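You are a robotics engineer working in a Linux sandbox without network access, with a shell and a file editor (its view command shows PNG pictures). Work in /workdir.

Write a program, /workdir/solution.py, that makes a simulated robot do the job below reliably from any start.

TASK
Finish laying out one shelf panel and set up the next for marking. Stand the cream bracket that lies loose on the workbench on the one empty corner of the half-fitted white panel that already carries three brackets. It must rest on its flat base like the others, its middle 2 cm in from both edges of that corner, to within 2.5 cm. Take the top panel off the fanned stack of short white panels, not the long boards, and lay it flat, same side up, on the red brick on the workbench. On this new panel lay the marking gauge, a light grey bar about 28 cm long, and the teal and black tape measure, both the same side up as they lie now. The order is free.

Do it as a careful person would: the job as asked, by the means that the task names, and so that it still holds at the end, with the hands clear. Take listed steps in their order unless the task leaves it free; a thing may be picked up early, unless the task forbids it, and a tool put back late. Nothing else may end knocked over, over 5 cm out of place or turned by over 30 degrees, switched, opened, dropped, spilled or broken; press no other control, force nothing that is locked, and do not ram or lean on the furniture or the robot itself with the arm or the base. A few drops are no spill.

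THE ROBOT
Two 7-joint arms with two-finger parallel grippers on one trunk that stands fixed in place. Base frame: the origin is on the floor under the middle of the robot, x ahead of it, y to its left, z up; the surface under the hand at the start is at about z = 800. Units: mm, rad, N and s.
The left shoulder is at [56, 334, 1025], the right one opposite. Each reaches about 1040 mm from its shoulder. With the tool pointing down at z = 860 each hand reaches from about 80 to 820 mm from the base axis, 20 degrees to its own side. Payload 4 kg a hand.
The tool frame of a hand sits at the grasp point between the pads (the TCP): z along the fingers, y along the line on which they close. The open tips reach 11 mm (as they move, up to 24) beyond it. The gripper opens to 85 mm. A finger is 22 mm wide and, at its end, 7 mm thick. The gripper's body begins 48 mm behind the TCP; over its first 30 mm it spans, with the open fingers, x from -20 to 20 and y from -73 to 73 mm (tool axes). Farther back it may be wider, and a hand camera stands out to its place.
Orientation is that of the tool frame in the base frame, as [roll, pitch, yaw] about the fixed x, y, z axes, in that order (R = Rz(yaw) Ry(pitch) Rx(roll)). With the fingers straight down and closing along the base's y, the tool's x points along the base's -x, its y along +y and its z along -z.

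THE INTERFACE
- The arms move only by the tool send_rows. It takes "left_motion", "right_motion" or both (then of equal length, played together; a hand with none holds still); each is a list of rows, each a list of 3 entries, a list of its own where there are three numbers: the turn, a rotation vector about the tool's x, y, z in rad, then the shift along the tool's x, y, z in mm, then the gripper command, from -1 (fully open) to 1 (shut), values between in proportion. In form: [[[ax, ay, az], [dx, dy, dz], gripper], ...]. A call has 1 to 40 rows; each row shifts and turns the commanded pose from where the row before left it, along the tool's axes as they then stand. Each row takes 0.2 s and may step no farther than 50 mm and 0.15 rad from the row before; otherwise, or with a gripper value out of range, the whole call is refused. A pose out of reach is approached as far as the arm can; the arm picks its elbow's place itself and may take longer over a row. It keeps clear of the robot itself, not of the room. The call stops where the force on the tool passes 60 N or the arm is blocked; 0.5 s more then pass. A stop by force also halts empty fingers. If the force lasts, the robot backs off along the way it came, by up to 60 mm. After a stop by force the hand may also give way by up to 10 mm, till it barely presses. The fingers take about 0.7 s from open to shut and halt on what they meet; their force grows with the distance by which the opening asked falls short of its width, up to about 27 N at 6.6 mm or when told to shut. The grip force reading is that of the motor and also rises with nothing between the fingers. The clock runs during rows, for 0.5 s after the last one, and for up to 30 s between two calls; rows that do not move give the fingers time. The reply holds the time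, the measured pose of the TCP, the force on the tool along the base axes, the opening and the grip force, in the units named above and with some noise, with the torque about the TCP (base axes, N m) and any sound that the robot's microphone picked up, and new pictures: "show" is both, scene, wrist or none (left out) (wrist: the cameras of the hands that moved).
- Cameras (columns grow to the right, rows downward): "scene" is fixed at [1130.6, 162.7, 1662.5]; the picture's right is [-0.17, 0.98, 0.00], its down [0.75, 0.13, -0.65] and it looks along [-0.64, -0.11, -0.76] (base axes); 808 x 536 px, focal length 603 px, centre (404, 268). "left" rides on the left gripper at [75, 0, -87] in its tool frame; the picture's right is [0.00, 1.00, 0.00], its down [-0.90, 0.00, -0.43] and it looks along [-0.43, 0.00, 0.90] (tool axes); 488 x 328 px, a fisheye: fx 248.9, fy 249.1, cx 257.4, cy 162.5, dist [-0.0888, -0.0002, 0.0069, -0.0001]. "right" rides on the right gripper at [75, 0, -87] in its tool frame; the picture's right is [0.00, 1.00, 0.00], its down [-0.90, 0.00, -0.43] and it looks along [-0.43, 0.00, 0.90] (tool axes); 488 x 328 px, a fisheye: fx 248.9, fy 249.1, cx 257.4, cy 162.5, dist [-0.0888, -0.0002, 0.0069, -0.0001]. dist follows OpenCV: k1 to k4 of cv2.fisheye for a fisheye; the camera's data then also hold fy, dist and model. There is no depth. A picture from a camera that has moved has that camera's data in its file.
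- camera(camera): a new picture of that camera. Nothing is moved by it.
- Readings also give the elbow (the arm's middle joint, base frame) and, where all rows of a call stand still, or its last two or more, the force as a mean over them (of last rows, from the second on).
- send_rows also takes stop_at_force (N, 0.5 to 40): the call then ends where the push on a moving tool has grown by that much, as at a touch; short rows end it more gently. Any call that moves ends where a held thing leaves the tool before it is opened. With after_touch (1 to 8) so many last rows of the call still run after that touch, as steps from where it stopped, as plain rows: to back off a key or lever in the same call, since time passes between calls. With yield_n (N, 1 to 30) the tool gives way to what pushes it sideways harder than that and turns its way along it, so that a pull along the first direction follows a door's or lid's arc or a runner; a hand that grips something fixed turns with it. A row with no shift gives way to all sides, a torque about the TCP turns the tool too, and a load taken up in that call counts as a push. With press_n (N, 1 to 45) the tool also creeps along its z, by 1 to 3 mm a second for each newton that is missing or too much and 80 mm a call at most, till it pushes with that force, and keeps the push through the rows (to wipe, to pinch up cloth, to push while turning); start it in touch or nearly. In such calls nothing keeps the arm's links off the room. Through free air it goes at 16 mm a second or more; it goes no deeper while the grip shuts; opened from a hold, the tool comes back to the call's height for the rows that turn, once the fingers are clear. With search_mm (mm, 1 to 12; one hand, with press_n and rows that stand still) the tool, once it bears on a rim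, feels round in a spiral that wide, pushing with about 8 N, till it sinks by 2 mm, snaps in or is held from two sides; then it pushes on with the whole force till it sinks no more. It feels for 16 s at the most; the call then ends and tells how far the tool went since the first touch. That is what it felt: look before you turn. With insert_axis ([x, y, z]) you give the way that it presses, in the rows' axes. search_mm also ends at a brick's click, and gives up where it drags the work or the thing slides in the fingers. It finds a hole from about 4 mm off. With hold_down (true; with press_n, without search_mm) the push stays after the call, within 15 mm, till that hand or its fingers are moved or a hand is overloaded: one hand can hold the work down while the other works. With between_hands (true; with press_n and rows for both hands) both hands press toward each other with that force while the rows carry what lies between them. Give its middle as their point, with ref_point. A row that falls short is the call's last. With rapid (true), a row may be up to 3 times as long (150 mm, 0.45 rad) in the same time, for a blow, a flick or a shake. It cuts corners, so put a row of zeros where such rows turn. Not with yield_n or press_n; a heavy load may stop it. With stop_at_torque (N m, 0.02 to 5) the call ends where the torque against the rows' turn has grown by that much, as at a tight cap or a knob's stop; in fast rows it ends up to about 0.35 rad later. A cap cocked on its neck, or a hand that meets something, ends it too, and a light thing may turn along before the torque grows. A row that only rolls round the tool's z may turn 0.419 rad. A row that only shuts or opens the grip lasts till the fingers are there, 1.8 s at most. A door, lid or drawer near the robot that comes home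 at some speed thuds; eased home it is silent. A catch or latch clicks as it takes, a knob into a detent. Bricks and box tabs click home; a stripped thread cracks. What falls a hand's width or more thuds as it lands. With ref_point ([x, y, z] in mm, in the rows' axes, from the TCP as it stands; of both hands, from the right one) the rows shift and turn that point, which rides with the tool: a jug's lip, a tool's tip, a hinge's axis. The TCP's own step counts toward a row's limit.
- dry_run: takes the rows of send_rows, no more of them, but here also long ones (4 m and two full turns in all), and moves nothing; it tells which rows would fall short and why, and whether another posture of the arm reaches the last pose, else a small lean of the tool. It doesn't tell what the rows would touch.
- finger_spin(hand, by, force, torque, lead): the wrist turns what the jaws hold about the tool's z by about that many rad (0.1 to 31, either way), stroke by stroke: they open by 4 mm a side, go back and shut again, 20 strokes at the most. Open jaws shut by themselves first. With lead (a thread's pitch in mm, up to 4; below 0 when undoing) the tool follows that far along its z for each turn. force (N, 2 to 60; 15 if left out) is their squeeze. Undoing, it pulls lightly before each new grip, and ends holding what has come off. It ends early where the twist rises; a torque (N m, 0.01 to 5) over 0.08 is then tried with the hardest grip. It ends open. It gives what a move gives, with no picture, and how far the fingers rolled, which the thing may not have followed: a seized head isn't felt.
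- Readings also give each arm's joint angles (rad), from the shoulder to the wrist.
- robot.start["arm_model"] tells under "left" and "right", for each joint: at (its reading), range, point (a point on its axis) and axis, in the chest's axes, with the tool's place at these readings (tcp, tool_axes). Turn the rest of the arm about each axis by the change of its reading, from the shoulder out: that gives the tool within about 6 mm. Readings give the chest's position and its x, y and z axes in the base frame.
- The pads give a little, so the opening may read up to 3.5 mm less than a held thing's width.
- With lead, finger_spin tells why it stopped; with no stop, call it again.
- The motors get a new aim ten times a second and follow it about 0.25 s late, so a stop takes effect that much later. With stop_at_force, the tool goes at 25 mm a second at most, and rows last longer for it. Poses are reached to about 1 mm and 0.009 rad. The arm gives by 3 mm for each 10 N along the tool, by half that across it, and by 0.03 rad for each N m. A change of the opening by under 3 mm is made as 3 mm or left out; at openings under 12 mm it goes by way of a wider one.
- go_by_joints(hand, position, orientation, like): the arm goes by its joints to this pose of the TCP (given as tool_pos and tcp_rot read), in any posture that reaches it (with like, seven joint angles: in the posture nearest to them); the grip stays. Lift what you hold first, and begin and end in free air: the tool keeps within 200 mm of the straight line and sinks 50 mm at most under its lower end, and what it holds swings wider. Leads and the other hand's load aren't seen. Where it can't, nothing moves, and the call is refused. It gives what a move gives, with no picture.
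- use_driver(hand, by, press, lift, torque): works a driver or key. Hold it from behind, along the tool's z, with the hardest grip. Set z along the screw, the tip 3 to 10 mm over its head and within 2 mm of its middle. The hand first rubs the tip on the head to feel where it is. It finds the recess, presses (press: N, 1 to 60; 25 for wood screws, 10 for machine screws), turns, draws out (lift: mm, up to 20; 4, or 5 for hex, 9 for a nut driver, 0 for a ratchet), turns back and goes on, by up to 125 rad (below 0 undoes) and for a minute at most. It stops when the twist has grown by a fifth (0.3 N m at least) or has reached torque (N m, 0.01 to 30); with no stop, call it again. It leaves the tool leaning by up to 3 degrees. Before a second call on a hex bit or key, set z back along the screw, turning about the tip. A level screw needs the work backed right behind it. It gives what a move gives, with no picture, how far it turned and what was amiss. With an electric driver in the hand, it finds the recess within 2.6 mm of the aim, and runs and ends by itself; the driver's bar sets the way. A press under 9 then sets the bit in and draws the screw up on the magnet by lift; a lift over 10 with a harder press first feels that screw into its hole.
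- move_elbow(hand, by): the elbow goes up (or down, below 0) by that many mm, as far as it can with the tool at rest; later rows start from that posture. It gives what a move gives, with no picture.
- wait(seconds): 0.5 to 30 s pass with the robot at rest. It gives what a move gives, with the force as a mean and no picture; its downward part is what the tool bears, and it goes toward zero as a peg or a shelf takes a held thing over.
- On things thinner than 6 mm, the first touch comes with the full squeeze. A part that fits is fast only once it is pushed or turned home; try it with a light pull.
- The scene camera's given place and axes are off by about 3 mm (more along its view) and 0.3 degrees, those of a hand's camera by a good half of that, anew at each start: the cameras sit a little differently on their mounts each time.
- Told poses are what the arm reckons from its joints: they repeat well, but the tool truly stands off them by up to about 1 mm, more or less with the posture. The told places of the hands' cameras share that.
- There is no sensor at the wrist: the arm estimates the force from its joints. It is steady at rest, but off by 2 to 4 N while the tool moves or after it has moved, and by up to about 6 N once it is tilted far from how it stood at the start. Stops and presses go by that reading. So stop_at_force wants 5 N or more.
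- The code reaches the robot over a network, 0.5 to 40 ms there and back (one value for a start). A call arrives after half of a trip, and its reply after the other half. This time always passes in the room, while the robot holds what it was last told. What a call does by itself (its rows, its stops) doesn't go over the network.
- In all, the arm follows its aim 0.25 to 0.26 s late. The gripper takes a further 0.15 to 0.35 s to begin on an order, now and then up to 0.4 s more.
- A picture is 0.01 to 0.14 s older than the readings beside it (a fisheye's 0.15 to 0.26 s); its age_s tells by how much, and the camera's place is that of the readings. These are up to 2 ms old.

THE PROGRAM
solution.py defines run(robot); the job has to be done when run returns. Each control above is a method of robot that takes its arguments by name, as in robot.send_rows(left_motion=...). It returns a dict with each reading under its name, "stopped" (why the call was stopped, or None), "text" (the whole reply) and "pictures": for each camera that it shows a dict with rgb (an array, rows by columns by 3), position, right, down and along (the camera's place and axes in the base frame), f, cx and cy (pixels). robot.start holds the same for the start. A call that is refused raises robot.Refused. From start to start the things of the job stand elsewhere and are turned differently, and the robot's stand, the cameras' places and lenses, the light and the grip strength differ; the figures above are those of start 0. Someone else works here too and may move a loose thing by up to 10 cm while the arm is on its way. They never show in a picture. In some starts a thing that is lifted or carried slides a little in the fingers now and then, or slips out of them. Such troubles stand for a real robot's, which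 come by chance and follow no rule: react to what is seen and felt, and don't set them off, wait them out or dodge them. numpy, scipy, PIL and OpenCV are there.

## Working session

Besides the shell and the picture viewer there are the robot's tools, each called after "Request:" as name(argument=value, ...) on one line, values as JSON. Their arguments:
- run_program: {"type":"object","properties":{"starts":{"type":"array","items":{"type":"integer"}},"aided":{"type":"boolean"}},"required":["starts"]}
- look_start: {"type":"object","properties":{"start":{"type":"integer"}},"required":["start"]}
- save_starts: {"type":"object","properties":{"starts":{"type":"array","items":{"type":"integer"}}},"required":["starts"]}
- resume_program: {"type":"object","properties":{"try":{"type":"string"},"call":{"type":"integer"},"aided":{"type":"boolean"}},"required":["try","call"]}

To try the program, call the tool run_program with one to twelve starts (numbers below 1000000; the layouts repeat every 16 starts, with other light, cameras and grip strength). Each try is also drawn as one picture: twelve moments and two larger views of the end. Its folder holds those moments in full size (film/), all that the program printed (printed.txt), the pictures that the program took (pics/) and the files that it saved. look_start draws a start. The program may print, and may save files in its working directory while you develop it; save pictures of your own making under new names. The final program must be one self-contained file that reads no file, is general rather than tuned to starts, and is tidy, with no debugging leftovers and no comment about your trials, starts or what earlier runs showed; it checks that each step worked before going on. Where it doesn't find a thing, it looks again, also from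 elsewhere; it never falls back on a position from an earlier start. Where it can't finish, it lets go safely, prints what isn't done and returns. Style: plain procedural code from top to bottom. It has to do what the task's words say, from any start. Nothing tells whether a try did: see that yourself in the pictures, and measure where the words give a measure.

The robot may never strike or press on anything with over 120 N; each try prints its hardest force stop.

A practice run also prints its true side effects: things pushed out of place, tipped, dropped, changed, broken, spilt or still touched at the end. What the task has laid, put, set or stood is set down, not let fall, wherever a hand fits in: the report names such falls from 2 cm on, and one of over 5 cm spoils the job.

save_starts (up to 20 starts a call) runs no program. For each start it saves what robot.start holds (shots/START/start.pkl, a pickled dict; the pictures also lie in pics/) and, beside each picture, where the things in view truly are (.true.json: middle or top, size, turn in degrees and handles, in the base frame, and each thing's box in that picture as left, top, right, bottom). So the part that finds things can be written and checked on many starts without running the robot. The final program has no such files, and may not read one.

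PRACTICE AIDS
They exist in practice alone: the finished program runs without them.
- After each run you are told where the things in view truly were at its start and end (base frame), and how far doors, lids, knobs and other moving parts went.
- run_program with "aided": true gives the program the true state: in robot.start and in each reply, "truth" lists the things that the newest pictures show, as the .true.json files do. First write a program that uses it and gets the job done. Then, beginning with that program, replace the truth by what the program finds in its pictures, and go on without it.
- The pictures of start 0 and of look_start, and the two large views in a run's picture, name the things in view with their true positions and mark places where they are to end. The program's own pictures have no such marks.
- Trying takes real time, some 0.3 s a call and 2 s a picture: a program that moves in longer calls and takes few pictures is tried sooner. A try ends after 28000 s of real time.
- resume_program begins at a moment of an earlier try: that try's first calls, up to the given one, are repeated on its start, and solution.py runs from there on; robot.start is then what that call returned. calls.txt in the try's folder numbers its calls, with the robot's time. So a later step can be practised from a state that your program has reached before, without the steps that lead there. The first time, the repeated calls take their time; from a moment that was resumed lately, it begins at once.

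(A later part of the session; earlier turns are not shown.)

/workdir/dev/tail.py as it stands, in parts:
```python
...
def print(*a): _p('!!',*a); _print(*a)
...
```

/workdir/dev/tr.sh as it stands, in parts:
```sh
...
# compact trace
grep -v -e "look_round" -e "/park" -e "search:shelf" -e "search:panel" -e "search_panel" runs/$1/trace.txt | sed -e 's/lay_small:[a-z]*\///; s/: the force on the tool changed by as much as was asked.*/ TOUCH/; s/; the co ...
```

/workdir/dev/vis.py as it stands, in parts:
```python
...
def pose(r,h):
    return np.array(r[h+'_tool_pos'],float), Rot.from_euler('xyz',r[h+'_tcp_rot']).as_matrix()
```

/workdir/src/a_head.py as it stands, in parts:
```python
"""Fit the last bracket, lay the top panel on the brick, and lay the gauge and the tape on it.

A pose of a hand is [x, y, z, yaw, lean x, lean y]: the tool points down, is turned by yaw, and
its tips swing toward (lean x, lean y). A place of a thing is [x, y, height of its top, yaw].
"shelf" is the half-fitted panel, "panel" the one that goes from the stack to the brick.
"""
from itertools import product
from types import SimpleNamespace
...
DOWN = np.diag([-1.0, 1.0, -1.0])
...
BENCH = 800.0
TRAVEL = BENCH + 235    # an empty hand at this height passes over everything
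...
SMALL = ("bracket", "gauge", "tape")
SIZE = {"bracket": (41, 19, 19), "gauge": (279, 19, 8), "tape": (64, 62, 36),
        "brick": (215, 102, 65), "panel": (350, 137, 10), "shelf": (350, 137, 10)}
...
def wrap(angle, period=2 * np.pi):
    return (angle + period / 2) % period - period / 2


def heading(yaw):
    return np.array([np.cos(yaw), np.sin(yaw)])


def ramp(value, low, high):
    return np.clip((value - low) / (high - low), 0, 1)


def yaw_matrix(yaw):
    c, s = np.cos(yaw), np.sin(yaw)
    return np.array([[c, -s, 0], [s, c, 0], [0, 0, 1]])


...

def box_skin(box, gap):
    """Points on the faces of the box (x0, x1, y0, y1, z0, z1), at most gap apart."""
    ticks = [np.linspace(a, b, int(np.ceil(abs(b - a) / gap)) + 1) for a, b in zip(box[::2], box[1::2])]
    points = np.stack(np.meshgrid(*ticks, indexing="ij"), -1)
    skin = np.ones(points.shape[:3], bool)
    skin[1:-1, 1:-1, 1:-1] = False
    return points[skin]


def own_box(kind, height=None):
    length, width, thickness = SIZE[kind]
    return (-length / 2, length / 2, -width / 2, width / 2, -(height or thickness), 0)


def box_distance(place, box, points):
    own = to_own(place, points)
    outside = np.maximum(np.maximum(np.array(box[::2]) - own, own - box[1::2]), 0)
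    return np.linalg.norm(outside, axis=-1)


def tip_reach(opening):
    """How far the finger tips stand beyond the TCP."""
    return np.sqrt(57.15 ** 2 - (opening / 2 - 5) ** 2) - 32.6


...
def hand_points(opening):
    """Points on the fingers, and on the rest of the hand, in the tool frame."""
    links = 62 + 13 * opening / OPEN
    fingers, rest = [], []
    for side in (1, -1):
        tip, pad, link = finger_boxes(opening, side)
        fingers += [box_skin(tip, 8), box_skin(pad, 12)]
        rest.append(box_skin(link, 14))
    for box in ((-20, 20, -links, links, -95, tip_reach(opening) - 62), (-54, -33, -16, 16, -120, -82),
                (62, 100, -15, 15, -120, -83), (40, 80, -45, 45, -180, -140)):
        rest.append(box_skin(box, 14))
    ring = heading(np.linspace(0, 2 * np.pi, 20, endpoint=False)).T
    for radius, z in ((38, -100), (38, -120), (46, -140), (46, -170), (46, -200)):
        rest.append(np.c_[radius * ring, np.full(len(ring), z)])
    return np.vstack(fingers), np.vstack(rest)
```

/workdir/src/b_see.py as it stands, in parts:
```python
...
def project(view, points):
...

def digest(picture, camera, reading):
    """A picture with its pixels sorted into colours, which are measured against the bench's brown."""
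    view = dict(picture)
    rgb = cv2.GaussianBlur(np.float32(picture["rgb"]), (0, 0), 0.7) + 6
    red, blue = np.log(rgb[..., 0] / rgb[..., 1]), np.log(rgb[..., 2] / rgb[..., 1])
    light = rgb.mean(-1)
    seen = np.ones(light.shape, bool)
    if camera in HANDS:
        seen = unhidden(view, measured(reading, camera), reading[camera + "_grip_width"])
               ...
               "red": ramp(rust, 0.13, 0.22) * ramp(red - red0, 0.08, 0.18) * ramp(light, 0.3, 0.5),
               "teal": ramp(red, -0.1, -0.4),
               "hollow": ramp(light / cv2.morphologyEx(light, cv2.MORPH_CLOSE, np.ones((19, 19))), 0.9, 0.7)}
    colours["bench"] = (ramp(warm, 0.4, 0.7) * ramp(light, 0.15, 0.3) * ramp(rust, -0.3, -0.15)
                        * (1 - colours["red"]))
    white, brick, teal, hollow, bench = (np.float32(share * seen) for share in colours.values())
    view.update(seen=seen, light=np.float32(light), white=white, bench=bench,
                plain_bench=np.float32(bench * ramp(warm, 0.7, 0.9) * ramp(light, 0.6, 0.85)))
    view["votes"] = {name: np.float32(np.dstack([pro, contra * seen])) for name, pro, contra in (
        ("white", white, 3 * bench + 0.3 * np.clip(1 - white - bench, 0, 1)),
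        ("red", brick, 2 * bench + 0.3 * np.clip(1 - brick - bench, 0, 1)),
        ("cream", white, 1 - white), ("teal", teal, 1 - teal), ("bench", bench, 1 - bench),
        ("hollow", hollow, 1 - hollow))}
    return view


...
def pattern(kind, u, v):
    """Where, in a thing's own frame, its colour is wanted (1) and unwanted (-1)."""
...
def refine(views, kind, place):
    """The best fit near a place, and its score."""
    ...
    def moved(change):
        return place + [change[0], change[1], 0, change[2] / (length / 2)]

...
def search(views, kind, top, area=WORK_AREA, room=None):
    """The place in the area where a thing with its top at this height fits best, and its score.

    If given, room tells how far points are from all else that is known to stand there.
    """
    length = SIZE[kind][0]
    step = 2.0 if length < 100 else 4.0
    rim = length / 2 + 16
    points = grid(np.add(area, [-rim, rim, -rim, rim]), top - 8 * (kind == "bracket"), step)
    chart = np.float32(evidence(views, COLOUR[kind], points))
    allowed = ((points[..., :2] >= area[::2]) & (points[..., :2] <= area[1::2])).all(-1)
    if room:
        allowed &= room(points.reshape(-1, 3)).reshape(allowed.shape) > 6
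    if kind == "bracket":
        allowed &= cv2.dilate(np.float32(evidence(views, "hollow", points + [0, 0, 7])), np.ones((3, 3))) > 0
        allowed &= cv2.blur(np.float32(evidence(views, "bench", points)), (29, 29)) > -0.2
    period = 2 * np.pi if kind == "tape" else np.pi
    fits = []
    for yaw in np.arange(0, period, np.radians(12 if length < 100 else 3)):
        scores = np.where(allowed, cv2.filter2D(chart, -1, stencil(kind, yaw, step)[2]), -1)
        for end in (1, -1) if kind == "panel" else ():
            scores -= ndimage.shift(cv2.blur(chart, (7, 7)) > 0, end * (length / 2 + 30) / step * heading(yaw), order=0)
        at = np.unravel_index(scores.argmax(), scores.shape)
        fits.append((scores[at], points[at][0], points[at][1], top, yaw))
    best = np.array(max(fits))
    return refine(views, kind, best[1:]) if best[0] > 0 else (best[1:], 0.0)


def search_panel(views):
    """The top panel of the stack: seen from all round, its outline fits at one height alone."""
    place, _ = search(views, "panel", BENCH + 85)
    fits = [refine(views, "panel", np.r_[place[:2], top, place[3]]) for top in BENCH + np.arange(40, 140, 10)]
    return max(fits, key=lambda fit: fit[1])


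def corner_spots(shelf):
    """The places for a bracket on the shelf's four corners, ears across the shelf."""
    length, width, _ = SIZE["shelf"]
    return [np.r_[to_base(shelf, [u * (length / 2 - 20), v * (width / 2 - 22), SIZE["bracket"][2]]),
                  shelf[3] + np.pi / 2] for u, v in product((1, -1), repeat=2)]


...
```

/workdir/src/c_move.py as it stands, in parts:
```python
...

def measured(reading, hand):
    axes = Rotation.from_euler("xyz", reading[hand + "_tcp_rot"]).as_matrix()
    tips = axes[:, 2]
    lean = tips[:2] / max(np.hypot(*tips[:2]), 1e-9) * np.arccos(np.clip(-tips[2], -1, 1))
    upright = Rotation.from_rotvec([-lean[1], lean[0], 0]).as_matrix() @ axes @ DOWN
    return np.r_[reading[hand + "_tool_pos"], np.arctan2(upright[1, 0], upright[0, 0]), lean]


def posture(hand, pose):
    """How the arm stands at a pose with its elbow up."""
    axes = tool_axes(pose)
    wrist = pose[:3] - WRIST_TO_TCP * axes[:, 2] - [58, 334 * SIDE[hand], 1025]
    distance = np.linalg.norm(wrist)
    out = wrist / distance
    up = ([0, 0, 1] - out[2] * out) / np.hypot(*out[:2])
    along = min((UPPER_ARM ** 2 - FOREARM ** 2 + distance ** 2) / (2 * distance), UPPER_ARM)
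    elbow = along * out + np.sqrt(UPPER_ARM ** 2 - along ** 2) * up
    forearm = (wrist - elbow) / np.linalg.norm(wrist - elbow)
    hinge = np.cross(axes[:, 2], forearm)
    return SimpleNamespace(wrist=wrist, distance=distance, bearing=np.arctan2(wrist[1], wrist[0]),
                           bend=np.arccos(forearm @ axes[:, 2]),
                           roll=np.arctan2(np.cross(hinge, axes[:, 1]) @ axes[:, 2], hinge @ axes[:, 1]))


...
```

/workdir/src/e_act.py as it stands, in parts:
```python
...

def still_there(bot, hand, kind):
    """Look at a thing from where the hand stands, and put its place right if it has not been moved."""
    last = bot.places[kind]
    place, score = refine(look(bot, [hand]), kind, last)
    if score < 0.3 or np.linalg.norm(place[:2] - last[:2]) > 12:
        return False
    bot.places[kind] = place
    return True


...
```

Request:
run_program(starts=[10], aided=true)

```text
start 10: the program ran to its end; ended at 252 s after 145 calls; force stops 0; side effects: none; picture: runs/013_start10/film.png
truly, at the start (base frame, mm): shelf bracket middle [338.0, -144.0, 809.0], turned 115.0 degrees; front corner of the half-fitted panel's bare end top [388.0, -293.0, 810.0], turned 0.0 degrees; shelf panel middle [470.0, 256.0, 885.0], turned -24.0 degrees; brick middle [466.0, 0.0, 832.0], turned -65.0 degrees; marking gauge strip middle [710.0, -120.0, 804.0], turned 0.0 degrees; tape measure middle [652.0, -22.0, 818.0], turned 167.0 degrees; shelf panel middle [468.0, 250.0, 875.0], turned -24.0 degrees; shelf panel middle [471.0, 262.0, 865.0], turned -22.0 degrees; shelf panel middle [469.0, 261.0, 855.0], turned -20.0 degrees; shelf panel middle [470.0, 262.0, 845.0], turned -18.0 degrees; shelf panel middle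 [471.0, 263.0, 835.0], turned -16.0 degrees; shelf panel middle [466.0, 261.0, 825.0], turned -13.0 degrees; shelf panel middle [459.0, 256.0, 815.0], turned -12.0 degrees; shelf bracket middle [390.0, -207.0, 819.0], turned -90.0 degrees; shelf panel middle [453.0, 253.0, 805.0], turned -10.0 degrees; spray button middle [705.0, 140.0, 915.0], slid to -0.0 (shut 0.0, open 4.0)
truly, at the end (base frame, mm): shelf bracket middle [397.0, -296.0, 819.0], turned -91.0 degrees; front corner of the half-fitted panel's bare end top [388.0, -293.0, 810.0], turned 0.0 degrees; shelf panel middle [443.0, 7.0, 870.0], turned -12.0 degrees; brick middle [466.0, 0.0, 832.0], turned -65.0 degrees; marking gauge strip middle [465.0, 39.0, 879.0], turned -12.0 degrees; tape measure middle [453.0, -18.0, 893.0], turned 139.0 degrees; tape lock middle [425.0, 3.0, 893.0], slid to 0.0 (shut 0.0, open 7.0); wrist loop middle [524.0, -22.0, 878.0]; crumpled paper wipe middle [435.0, 407.0, 812.0], its own corners [[419.0, 455.0, 808.0], [402.0, 350.0, 805.0], [475.0, 361.0, 813.0], [450.0, 468.0, 815.0]], 67% lying open; steel pincers middle [443.0, 442.0, 805.0], turned -155.0 degrees; pincers handle middle [448.0, 456.0, 804.0], turned to -0.0 degrees (shut 0.0, open 30.0); shelf panel middle [471.0, 262.0, 865.0], turned -22.0 degrees; shelf panel middle [469.0, 250.0, 875.0], turned -24.0 degrees; profile offcut middle [603.0, 473.0, 843.0], turned -72.0 degrees; shelf panel middle [469.0, 261.0, 855.0], turned -20.0 degrees; shelf panel middle [470.0, 262.0, 845.0], turned -18.0 degrees
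truly, parts that move: spray button slides from 0 (shut) to 4 (open) mm: -0 at the start, -0 to -0 on the way, -0 at the end; pincers handle turns from 0 (shut) to 30 (open) degrees: -0 at the start, -0 to -0 on the way, -0 at the end; tape hook slides from 0 (shut) to 400 (open) mm: -0 at the start, -0 to -0 on the way, -0 at the end; tape lock slides from 0 (shut) to 7 (open) mm: 0 at the start, 0 to 0 on the way, 0 at the end; battery release button slides from 0 (shut) to 4 (open) mm: -0 at the start, -0 to -0 on the way, -0 at the end; charge gauge key slides from 0 (shut) to 2 (open) mm: -0 at the start, -0 to -0 on the way, -0 at the end; blower trigger slides from 0 (shut) to 7 (open) mm: -0 at the start, -0 to -0 on the way, -0 at the end
right dry True
left [ 519.3   109.9  1100.6    -3.14   -0.     -1.45] [-0.4  0.7 -0.3  1.7 -1.3  1.5  0.8]
left [ 5.1990e+02  6.9600e+01  1.1301e+03  3.1400e+00 -0.0000e+00 -9.0000e-01] [-0.1  0.4 -0.2  1.5 -0.9  1.3  0.2]
right [-0.4  0.8 -0.7  1.8 -1.2  1.1  0.7]
right dry True
left [ 520.1   109.4  1099.9    -3.13    0.     -1.45] [-0.4  0.7 -0.3  1.7 -1.3  1.5  0.8]
left [ 5.2030e+02  7.0100e+01  1.1291e+03  3.1300e+00 -0.0000e+00 -9.0000e-01] [-0.1  0.4 -0.2  1.5 -0.9  1.3  0.2]
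right [-0.4  0.7 -0.7  1.7 -1.2  1.1  0.7]
```

```bash
cd /workdir && python3 - <<'E'
import json,glob,cv2,numpy as np
ims=[]
for d in ('012','013'):
    for f in sorted(glob.glob(f'runs/{d}_start10/pics/*_left.json')):
        j=json.load(open(f)); p=j.get('position') or j['camera']['position']
        al=j.get('along')
        if al[1]<-0.5 and p[2]>1090: ims.append(cv2.resize(cv2.imread(f[:-5]+'.png')[20:300,60:450],None,fx=1.3,fy=1.3,interpolation=cv2.INTER_CUBIC)); print(f)
cv2.imwrite('dev/t.png',np.vstack([np.hstack(ims[0::2]),np.hstack(ims[1::2])]))
E
```

```text
runs/012_start10/pics/065_left.json
runs/012_start10/pics/069_left.json
runs/013_start10/pics/120_left.json
runs/013_start10/pics/123_left.json
runs/013_start10/pics/155_left.json
runs/013_start10/pics/159_left.json
```

View /workdir/dev/t.png

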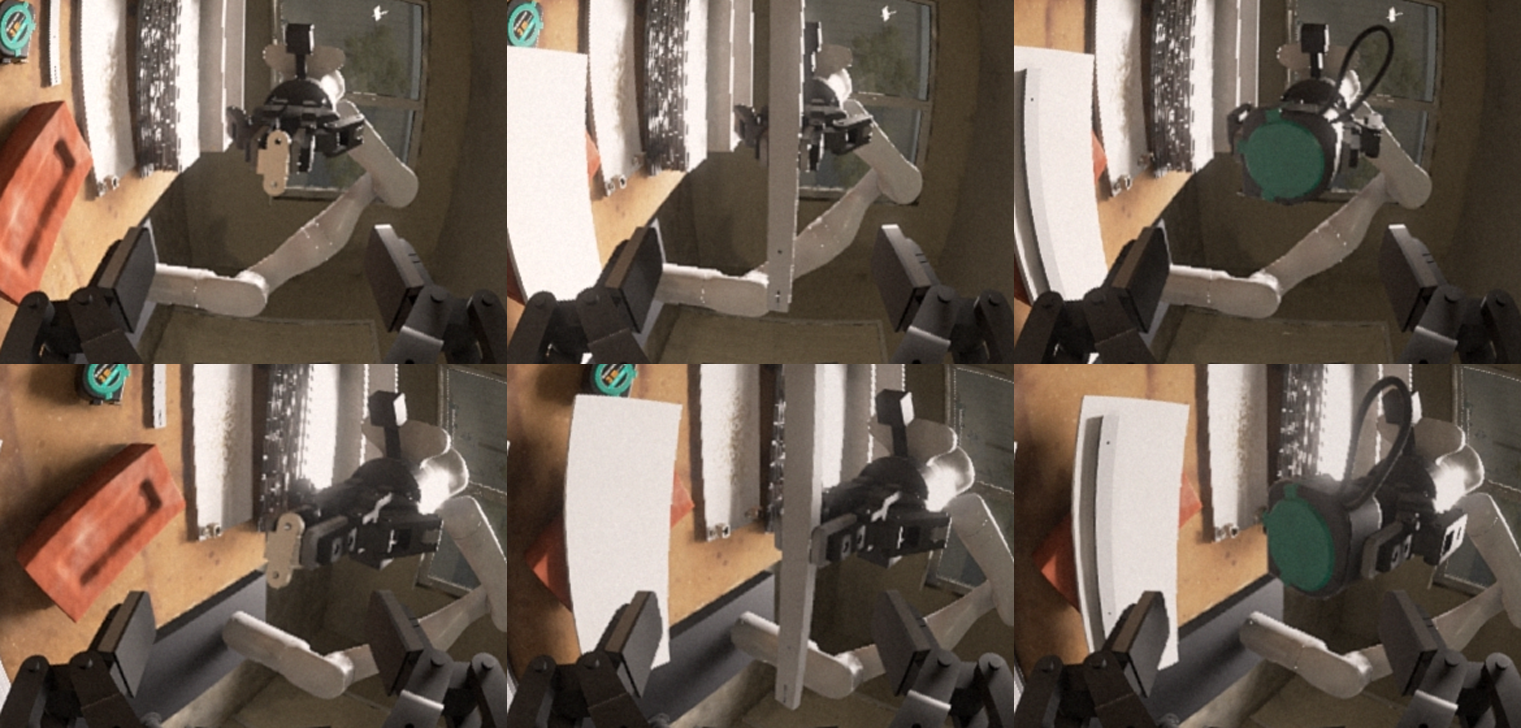

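```bash
cd /workdir && python3 - <<'E'
import cv2,numpy as np,pickle
def crop(im,c,r,s=7,w=22,h=45):
    x=cv2.getRectSubPix(im,(2*w,2*h),(c,r)); x=cv2.resize(x,None,fx=s,fy=s,interpolation=cv2.INTER_CUBIC).astype(float)
    return np.uint8(np.clip(x*220/np.percentile(x,95),0,255))
a=cv2.imread('runs/013_start10/pics/120_left.png'); b=cv2.imread('runs/013_start10/pics/123_left.png')
L=pickle.load(open('runs/008_start0/log.pkl','rb')); t=np.ascontiguousarray(L[121]['pic']['rgb'][:,:,::-1]); t2=np.ascontiguousarray(L[120]['pic']['rgb'][:,:,::-1])
L=pickle.load(open('runs/008_start2/log.pkl','rb')); t3=np.ascontiguousarray(L[196]['pic']['rgb'][:,:,::-1])
cv2.imwrite('dev/t.png',np.hstack([crop(a,270,230),crop(b,278,250),crop(t,258,272),crop(t3,255,48)]))
E
```

```text
(no output)
```

View /workdir/dev/t.png

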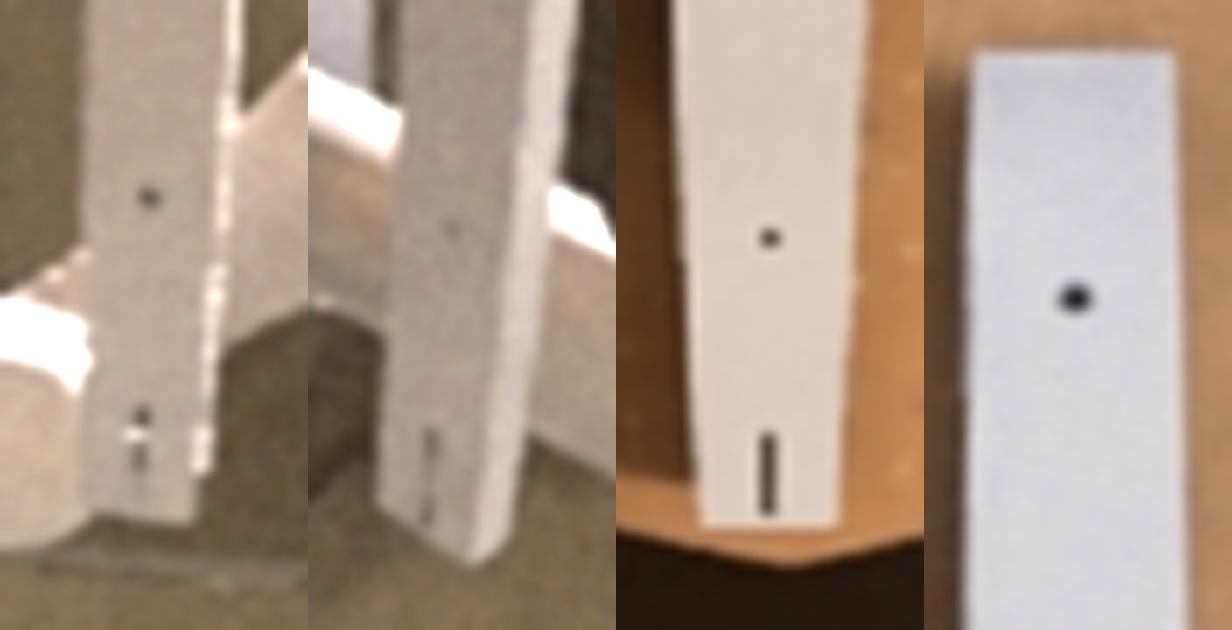

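```bash
cd /workdir && cp -r src dev/src_v1 && python3 - <<'E'
s=open('src/a_head.py').read()
old=s[s.index('"""Fit the last'):s.index('from itertools')]
s=s.replace(old,'''"""Fit the last bracket, lay the top panel on the brick, and lay the gauge and the tape on it.

A pose of a hand is [x, y, z, yaw, lean x, lean y]: the tool points down, is turned by yaw, and
its tips swing toward (lean x, lean y). A place of a thing is alike, for the middle of its top.
"shelf" is the half-fitted panel, "panel" the one that goes from the stack to the brick.
"""
''')
old=s[s.index('def yaw_matrix('):s.index('def box_skin(')]
s=s.replace(old,'''def turned(rotation_vector):
    return Rotation.from_rotvec(rotation_vector).as_matrix()


def attitude(pose):
    c, s = np.cos(pose[3]), np.sin(pose[3])
    upright = np.array([[c, -s, 0], [s, c, 0], [0, 0, 1]])
    return turned([pose[5], -pose[4], 0]) @ upright if pose[4] or pose[5] else upright


def pose_of(position, axes):
    lean = heading(np.arctan2(-axes[1, 2], -axes[0, 2])) * np.arccos(np.clip(axes[2, 2], -1, 1))
    upright = turned([-lean[1], lean[0], 0]) @ axes
    return np.r_[position, np.arctan2(upright[1, 0], upright[0, 0]), lean]


def level(x, y, z, yaw):
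    return np.array([x, y, z, yaw, 0, 0], float)


def tilt(pose):
    return np.hypot(*pose[4:])


def to_base(place, points):
    return np.asarray(points, float) @ attitude(place).T + place[:3]


def to_own(place, points):
    return (np.asarray(points, float) - place[:3]) @ attitude(place)


def middle_of(kind, place):
    return to_base(place, [0, 0, -SIZE[kind][2] / 2])


def tool_axes(pose):
    return attitude(pose) @ DOWN


def shifted(pose, x=0.0, y=0.0, z=0.0, yaw=0.0):
    return pose + [x, y, z, yaw, 0, 0]


''')
old=s[s.index('def tip_reach('):s.index('def tip_reach(')]
s=s.replace('def tip_reach(','''def circle(radius, count):
    return radius * heading(np.linspace(0, 2 * np.pi, count, endpoint=False)).T


def raised(flat, z):
    return np.c_[flat, np.full(len(flat), z)]


def tape_outline():
    """The tape's case from above: two rounded corners, a round shoulder, the nose and the lock."""
    return np.vstack([circle(13, 24) + [-20, 18], circle(13, 24) + [-20, -18], circle(31, 24),
                      [[32, 31], [38, 7], [38, -5]]])


def hull(kind):
    """The points of a small thing that can touch what it lies on, in its own frame."""
    if kind == "tape":
        return np.vstack([raised(tape_outline(), -4), raised(tape_outline(), -32),
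                          raised(circle(26, 12), 0), raised(circle(26, 12), -36)])
    if kind == "bracket":
        ears = np.vstack([circle(7, 8) + [13.5, 0], circle(7, 8) - [13.5, 0]])
        return np.vstack([box_skin((-8, 8, -9.5, 9.5, -19, 0), 10), raised(ears, -19)])
    return box_skin(own_box(kind), 19)


def tip_reach(''')
s=s.replace('''    ring = heading(np.linspace(0, 2 * np.pi, 20, endpoint=False)).T
    for radius, z in ((38, -100), (38, -120), (46, -140), (46, -170), (46, -200)):
        rest.append(np.c_[radius * ring, np.full(len(ring), z)])
''','''    for radius, z in ((38, -100), (38, -120), (46, -140), (46, -170), (46, -200), (50, -250), (55, -310)):
        rest.append(raised(circle(radius, 20), z))
''')
open('src/a_head.py','w').write(s)

s=open('src/c_move.py').read()
old=s[s.index('def measured('):s.index('def posture(')]
s=s.replace(old,'''def measured(reading, hand):
    axes = Rotation.from_euler("xyz", reading[hand + "_tcp_rot"]).as_matrix()
    return pose_of(reading[hand + "_tool_pos"], axes @ DOWN)


''')
open('src/c_move.py','w').write(s)

s=open('src/b_see.py').read()
s=s.replace('''    view["votes"] = {''','''    view["cues"] = {"white": white, "teal": teal, "hollow": hollow,
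                    "case": np.float32(np.clip(1 - white - bench - brick, 0, 1)),
                    "sharp": edge_field(light, seen, 0.7), "blurred": edge_field(light, seen, 2.2)}
    view["votes"] = {''')
s=s.replace('''def digest(''','''def edge_field(light, seen, blur):
    """For each pixel: the cosine and sine of twice the direction of its edge, if it has one."""
    gx, gy = (cv2.Scharr(np.float32(np.log(light)), -1, dx, 1 - dx) / 32 for dx in (1, 0))
    square = gx ** 2 + gy ** 2
    field = np.dstack([gy ** 2 - gx ** 2, -2 * gx * gy]) / (square + 0.035 ** 2)[..., None]
    return cv2.GaussianBlur(np.float32(field * seen[..., None]), (0, 0), blur)


def digest(''')
s=s.replace('''        return place + [change[0], change[1], 0, change[2] / (length / 2)]''','''        return shifted(place, *change[:2], yaw=change[2] / (length / 2))''')
s=s.replace('''    best = np.array(max(fits))
    return refine(views, kind, best[1:]) if best[0] > 0 else (best[1:], 0.0)''','''    score, *best = max(fits)
    return refine(views, kind, level(*best)) if score > 0 else (level(*best), 0.0)''')
s=s.replace("np.r_[place[:2], top, place[3]])","level(*place[:2], top, place[3]))")
s=s.replace('''    return [np.r_[to_base(shelf, [u * (length / 2 - 20), v * (width / 2 - 22), SIZE["bracket"][2]]),
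                  shelf[3] + np.pi / 2] for u, v in product((1, -1), repeat=2)]''','''    return [level(*to_base(shelf, [u * (length / 2 - 20), v * (width / 2 - 22), SIZE["bracket"][2]]),
                  shelf[3] + np.pi / 2) for u, v in product((1, -1), repeat=2)]''')
open('src/b_see.py','w').write(s)

open('src/bb_lie.py','w').write('''
# ---------------------------------------------------------------- seeing a small thing in any lie

def box_edges(box, gap):
    """The edges of a box in short pieces: for each, its two ends and the normals of its two faces."""
    bounds, pieces = np.reshape(box, (3, 2)), []
    for axis, first, second in product(range(3), (0, 1), (0, 1)):
        a, b = (axis + 1) % 3, (axis + 2) % 3
        ticks = np.linspace(*bounds[axis], int(np.ceil(np.ptp(bounds[axis]) / gap)) + 1)
        for ends in zip(ticks, ticks[1:]):
            piece = np.zeros((4, 3))
            piece[:2, axis], piece[:2, a], piece[:2, b] = ends, bounds[a, first], bounds[b, second]
            piece[2, a], piece[3, b] = 2 * first - 1, 2 * second - 1
            pieces.append(piece)
    return pieces


def line_edges(points, *normals):
    return [np.array([start, end, normals[0], normals[-1]]) for start, end in zip(points, points[1:])]


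def patch(points, normal, sign=1):
    """Spots of a face: for each, its point, its normal and whether a cue is wanted there."""
    return np.c_[points, np.broadcast_to(normal, np.shape(points)), np.broadcast_to(sign, len(points))]


@cache
def marks(kind):
    """The edges by which a thing is known, and for each cue its weight and its spots."""
    up, down = [0, 0, 1], [0, 0, -1]
    if kind == "gauge":
        line = np.outer(np.linspace(-134, 134, 10), [1, 0, 0]) + [0, 0, -4]
        faces = [patch(line + normal * [0, 9.5, 4], normal) for normal in np.array([up, down, [0, 1, 0], [0, -1, 0]])]
        return np.array(box_edges(own_box(kind), 31)), {"white": (0.3, np.vstack(faces))}
    if kind == "tape":
        ring = np.vstack([circle(26.5, 10), [26.5, 0]])
        edges = line_edges(raised(ring, 0), up) + line_edges(raised(ring, -36), down)
        top = np.vstack([circle(22.5, 8), circle(30, 8), circle(11, 10)])
        tabs = 29 * heading(np.array([0.38, 1.8, 2.9])).T
        top, bottom = np.vstack([top, tabs]), np.vstack([circle(11, 8), circle(22, 6), circle(30, 8), tabs])
        around = circle(1, 12)
        rim = tape_outline()[np.argmax(around @ tape_outline().T, axis=1)] - 3 * around
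        teal = np.vstack([patch(raised(top, 0), up, pattern(kind, *top.T)),
                          patch(raised(bottom, -36), down, np.where(np.hypot(*bottom.T) < 29.5, 1, -1))])
        case = np.vstack([patch(raised(rim, z), raised(around, side)) for z, side in ((-5, 1), (-31, -1))])
        return np.array(edges), {"teal": (0.4, teal), "case": (0.3, case)}
    edges = [edge for edge in box_edges((-8, 8, -9.5, 9.5, -19, 0), 10) if edge[:2, 2].max() > -19]
    edges += line_edges(raised([[6, 7], [-6, 7], [-6, -7], [6, -7], [6, 7]], 0), up)
    white = [patch(raised([[7, 0], [-7, 0], [0, 8.3], [0, -8.3]], 0), up), patch(raised(circle(4, 3), -19), down)]
    for side in (1, -1):
        past_tube = np.array([side * 0.8, 0, 0.6])
        ear = np.array([[8, 7], [13.5, 7], [18.5, 5], [20.5, 0], [18.5, -5], [13.5, -7], [8, -7]]) * side
        edges += line_edges(raised(ear, -17), past_tube, down)
        white += [patch(raised(side * np.array([[13, 5], [13, -5], [18.5, 0]]), -16), past_tube),
                  patch(raised(side * np.array([[13, 5], [13, -5], [18.5, 0]]), -19), down),
                  patch([[u, side * 9.5, z] for u, z in product((-4, 4), (-4, -14))], [0, side, 0])]
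    socket = patch(raised([[3, 4], [-3, 4], [-3, -4], [3, -4]], 0), up)
    return np.array(edges), {"white": (0.2, np.vstack(white)), "hollow": (0.2, socket)}


def likeness(views, kind, middles, axes, field):
    """From -1 to 1: how well the views show the thing with each of these middles and attitudes."""
    edges, cues = marks(kind)

    def placed(points):
        return np.float32(np.einsum("hij,nj->hni", axes, points + [0, 0, SIZE[kind][2] / 2]) + middles[:, None])

    starts, ends = placed(edges[:, 0]), placed(edges[:, 1])
    points = {cue: placed(spots[:, :3]) for cue, (_, spots) in cues.items()}
    sums = {cue: np.zeros((2, len(axes))) for cue in ("edges", *cues)}
    for view in views:
        eye = np.einsum("hi,hij->hj", view["position"] - middles, axes)
        distance = np.linalg.norm(eye, axis=1, keepdims=True)
        eye, nearness, seen = eye / distance, (300 / distance) ** 2, np.float32(view["seen"])
        (c0, r0), (c1, r1) = project(view, starts), project(view, ends)
        at, dc, dr = ((c0 + c1) / 2, (r0 + r1) / 2, cv2.INTER_LINEAR), c1 - c0, r1 - r0
        cos, sin = np.moveaxis(cv2.remap(view["cues"][field], *at), -1, 0)
        agreement = (cos * (dc ** 2 - dr ** 2) + sin * 2 * dc * dr) / (dc ** 2 + dr ** 2 + 1)
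        weight = nearness * cv2.remap(seen, *at) * (np.maximum(eye @ edges[:, 2].T, eye @ edges[:, 3].T) > 0.05)
        sums["edges"] += [(weight * agreement).mean(1), weight.mean(1)]
        for cue, (_, spots) in cues.items():
            at = (*project(view, points[cue]), cv2.INTER_LINEAR)
            weight = nearness * cv2.remap(seen, *at) * ramp(eye @ spots[:, 3:6].T, 0.15, 0.6)
            if cue == "white":
                weight *= axes[:, 2] @ spots[:, 3:6].T > 0.5
            sums[cue] += [(weight * spots[:, 6] * (2 * cv2.remap(view["cues"][cue], *at) - 1)).mean(1), weight.mean(1)]
    weights = {cue: weight for cue, (weight, _) in cues.items()}
    weights["edges"] = 1 - sum(weights.values())
    return sum(weights[cue] * total / (weight + 0.02) for cue, (total, weight) in sums.items())


def climb(score, middles, axes, shifts, turns, rounds):
    """Better each guess by random steps that grow shorter. Gives the guesses, the best first."""
    random, count = np.random.default_rng(0), 60
    for size in np.geomspace(1, 0.15, rounds):
        steps = size * random.normal(size=(len(axes), count, 6)) * (random.random((len(axes), count, 6)) < 0.6)
        steps[:, 0] = 0
        tried = (middles[:, None] + np.einsum("hij,hnj->hni", axes, steps[..., :3] * shifts[0])
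                 * shifts[1]).reshape(-1, 3)
        spins = turned((steps[..., 3:] * turns[0]).reshape(-1, 3)).reshape(len(axes), count, 3, 3)
        rolls = turned((steps[..., 3:] * turns[1]).reshape(-1, 3)).reshape(len(axes), count, 3, 3)
        tried_axes = (spins @ axes[:, None] @ rolls).reshape(-1, 3, 3)
        scores = score(tried, tried_axes).reshape(-1, count)
        best = (scores.argmax(1) + count * np.arange(len(axes)))[np.argsort(-scores.max(1))]
        middles, axes = tried[best], tried_axes[best]
    return middles, axes, scores.ravel()[best]


def place_at(kind, middle, axes):
    return pose_of(middle + axes[:, 2] * SIZE[kind][2] / 2, axes)


def fit_nearby(views, kind, place):
    """The best fit that a small thing finds by sliding a little way, and its likeness."""
    middles, axes = middle_of(kind, place)[None], attitude(place)[None]
    start, spin = middles[0], [0, 0, 5 / SIZE[kind][0]]
    for field, reach in (("blurred", 3.0), ("sharp", 1.5)):
        middles, axes, scores = climb(
            lambda m, a: likeness(views, kind, m, a, field) - 0.002 * np.linalg.norm(m - start, axis=1),
            middles, axes, (reach, [1, 1, 0]), (spin, 0), 8)
    return place_at(kind, middles[0], axes[0]), scores[0]


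def stable_lies(kind):
    """The attitudes in which a thing can rest on a flat top."""
    rolls = [[quarter * np.pi / 2, 0, 0] for quarter in range(2 if kind == "gauge" else 4)]
    return turned(rolls + [[0, -np.pi / 2, 0]] * (kind == "tape"))


def ground_under(points, others):
    """The height of the highest top that lies under each point."""
    ground = np.full(points.shape[:-1], BENCH)
    for place, box in others:
        over = box_distance(place, box, points * [1, 1, 0] + [0, 0, place[2]]) == 0
        ground = np.where(over & (points[..., 2] > place[2] - 8), np.maximum(ground, place[2]), ground)
    return ground


def fit_anyhow(views, kind, centre, radius, others):
    """The best fit of a small thing near a point, be it upright, tipped over or leaning."""
    random, body, count = np.random.default_rng(0), hull(kind)[::3] + [0, 0, SIZE[kind][2] / 2], 4000
    lies, guesses = stable_lies(kind), []

    def score(middles, axes, field):
        points = np.einsum("hij,nj->hni", axes, body) + middles[:, None]
        gap = (points[..., 2] - ground_under(points, others)).min(1)
        return likeness(views, kind, middles, axes, field) - 0.02 * np.maximum(np.abs(gap - 1) - 3, 0)

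    for _ in range(6 + int(radius / 4)):
        axes = turned(np.outer(random.uniform(-np.pi, np.pi, count), [0, 0, 1]))
        leans = random.uniform(-0.6, 0.6, (count, 3)) * [kind != "gauge", 1, 0] * (random.random((count, 1)) < 0.4)
        axes = axes @ turned(leans) @ lies[random.integers(len(lies), size=count)]
        spots = centre[:2] + (radius * np.sqrt(random.random(count)) * heading(random.uniform(0, 7, count))).T
        ground = np.where(random.random(count) < 0.6, ground_under(raised(spots, TRAVEL), others), BENCH)
        middles = np.c_[spots, ground - (axes[:, 2] @ body.T).min(1)]
        scores = likeness(views, kind, middles, axes, "blurred")
        guesses += [(scores[i], middles[i], axes[i]) for i in np.argsort(-scores)[:20]]
    _, middles, axes = map(np.array, zip(*sorted(guesses, key=lambda guess: -guess[0])[:80]))
    shift, spin = np.array([3 + 17 * (kind == "gauge"), 3, 3]), 4 / np.array([30, *[max(SIZE[kind][0] / 2, 20)] * 2])
    for field, size, keep in (("blurred", 1.5, 80), ("blurred", 0.8, 24), ("sharp", 0.5, 12)):
        middles, axes, scores = climb(lambda m, a: score(m, a, field), middles[:keep], axes[:keep],
                                      (size * shift, 1), (0, size * spin), 8)
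    return place_at(kind, middles[0], axes[0]), scores[0]

''')
s=open('src/a_head.py').read().replace("from itertools import product","from functools import cache\nfrom itertools import product"); open('src/a_head.py','w').write(s)
E
ls src; cat > dev/common.py <<'E'
import sys,pickle,time,glob
exec(''.join(open(f).read() for f in sorted(glob.glob('/workdir/src/[a-d]*.py'))))
NM={'bracket':'shelf bracket','gauge':'marking gauge strip','tape':'tape measure','brick':'brick'}
def load(d): return pickle.load(open('/workdir/runs/'+d+'/log.pkl','rb'))
def dg(e): return digest(e['pic'],e['cam'],e['read'])
def stack_of(L):
    t=[t for t in L[0]['truth'] if t['name']=='shelf panel' and t['centre'][2]>880][0]; return np.array(t['centre'][:2])
def true_of(L,i,k):
    s=stack_of(L)
    for e in L[i::-1]:
        for t in e['truth'] or []:
            if k=='panel' and t['name']=='shelf panel' and (t['centre'][2]>880 or np.linalg.norm(t['centre'][:2]-s)>60): return t
            if t['name']==NM.get(k):
                c=np.array(t['centre'][:2])-s
                if k=='bracket' and min(np.linalg.norm(c-q) for q in ([-80,-463],[244,-463],[244,-549]))<9 : continue
                return t
def tplace(t): return level(*t['centre'][:2],t['foot_top_z'][1],np.radians(t['yaw']))
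def known(L,i):
    s=stack_of(L); P={'shelf':level(s[0]+80,s[1]-506,810,0),'stack':level(s[0]-2,s[1]-6,880,-0.42)}
    for k in ('brick','panel'): P[k]=tplace(true_of(L,i,k))
    return P
def err(k,p,t):
    e=middle_of(k,p)-t['centre']; u=attitude(p)[:,0]
    return f"({e[0]:.0f},{e[1]:.0f},{e[2]:.0f} y{np.degrees(wrap(np.arctan2(u[1],u[0])-np.radians(t['yaw']),2*np.pi if k=='tape' else np.pi)):.0f} t{np.degrees(tilt(p)):.0f}/{t['tilt']})"
E
cat > dev/tb.py <<'E'
exec(open('/workdir/dev/common.py').read())
rng=np.random.default_rng(0)
for k in SMALL:
  for d in sys.argv[1:]:
    L=load(d); o=[]
    for i,e in enumerate(L):
        if (('still_there' in e['tag'] and k in e['tag']) or e['tag']=='lay_small:'+k) and len(o)<5:
            t=true_of(L,i,k); v=[dg(e)]
            p,s=fit_nearby(v,k,tplace(t)+rng.normal(0,1,6)*[2,2,0,0.1 if k!='gauge' else 0.02,0,0])
            _,s2=fit_nearby(v,k,shifted(tplace(t),-25,35))
            o.append(f"{'L' if 'still' not in e['tag'] else ''}{s:.2f}/{s2:.2f}"+err(k,p,t).split(' t')[0].replace(',0 ',' ')+')')
    print(k,d[9:],*o)
E
time python3 dev/tb.py 009_start{0,1} 011_start{4,6,7,10}
```

```text
a_head.py
b_see.py
bb_lie.py
c_move.py
d_plan.py
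e_act.py
bracket 0 0.65/-0.38(2,0 y-6) 0.72/-0.37(2,-0 y-4) L0.40/-0.04(2,0 y0)
bracket 1 0.59/-0.28(-1,1 y5) 0.68/-0.35(-1,1 y3) L0.51/0.18(-1,-0 y6)
bracket 4 0.69/-0.29(-0,-0 y-4) 0.53/0.00(-3,1 y-12) 0.65/0.14(-0,-0 y7) 0.76/0.05(0,-1 y5) L0.40/0.08(-0,1 y3)
bracket 6 0.75/-0.26(0,1 y-5) 0.78/-0.20(1,1 y-4) L0.47/-0.01(2,1 y14)
bracket 7 0.70/-0.30(1,-3 y-9) 0.75/0.09(2,-3 y-3) L0.56/0.03(1,2 y1)
bracket 10 0.70/-0.22(0,-1 y4) 0.71/-0.20(-0,-2 y4) L0.24/0.07(1,-2 y6)
gauge 0 0.91/0.01(-0,-0 y-0) 0.92/0.08(-4,-0 y-0) L0.69/0.19(3,0 y0)
gauge 1 0.92/0.06(-2,2 y-0) 0.94/0.12(2,1 y-0) L0.74/0.08(-0,2 y-0)
gauge 4 0.88/0.03(-2,1 y0) 0.90/0.12(-0,1 y-0) L0.62/0.57(-0,1 y0)
gauge 6 0.91/0.03(-3,0 y-0) 0.93/0.08(0,-0 y-0) L0.77/0.32(-1,0 y0)
gauge 7 0.85/0.04(-4,-0 y-0) 0.94/0.01(-1,-1 y-0) L0.56/0.70(1,-1 y-0)
gauge 10 0.90/0.09(1,-1 y-0) 0.94/0.12(-0,-1 y-0) L0.72/0.79(2,-1 y-0)
tape 0 0.59/-0.10(3,1 y-3) 0.68/0.30(3,-0 y-4) L0.44/-0.07(0,2 y-2)
tape 1 0.68/0.06(2,0 y0) 0.77/0.13(2,1 y-3) 0.64/-0.10(0,-0 y2) 0.63/-0.06(2,-1 y1) L0.61/0.13(2,0 y1)
tape 4 0.62/0.05(-2,0 y-1) 0.66/0.30(-1,0 y-1) L0.74/0.09(-2,1 y-1)
tape 6 0.77/0.02(-1,-1 y0) 0.80/0.15(-1,-2 y-4) L0.68/0.06(0,-4 y-0)
tape 7 0.60/-0.01(1,-0 y-1) 0.64/0.01(1,-0 y-0) L0.66/0.06(1,0 y-0)
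tape 10 0.57/-0.09(-0,-1 y1) 0.63/0.06(1,-1 y1) L0.55/0.14(2,-2 y0)
real	0m3.629s
user	0m3.293s
sys	0m0.245s
```

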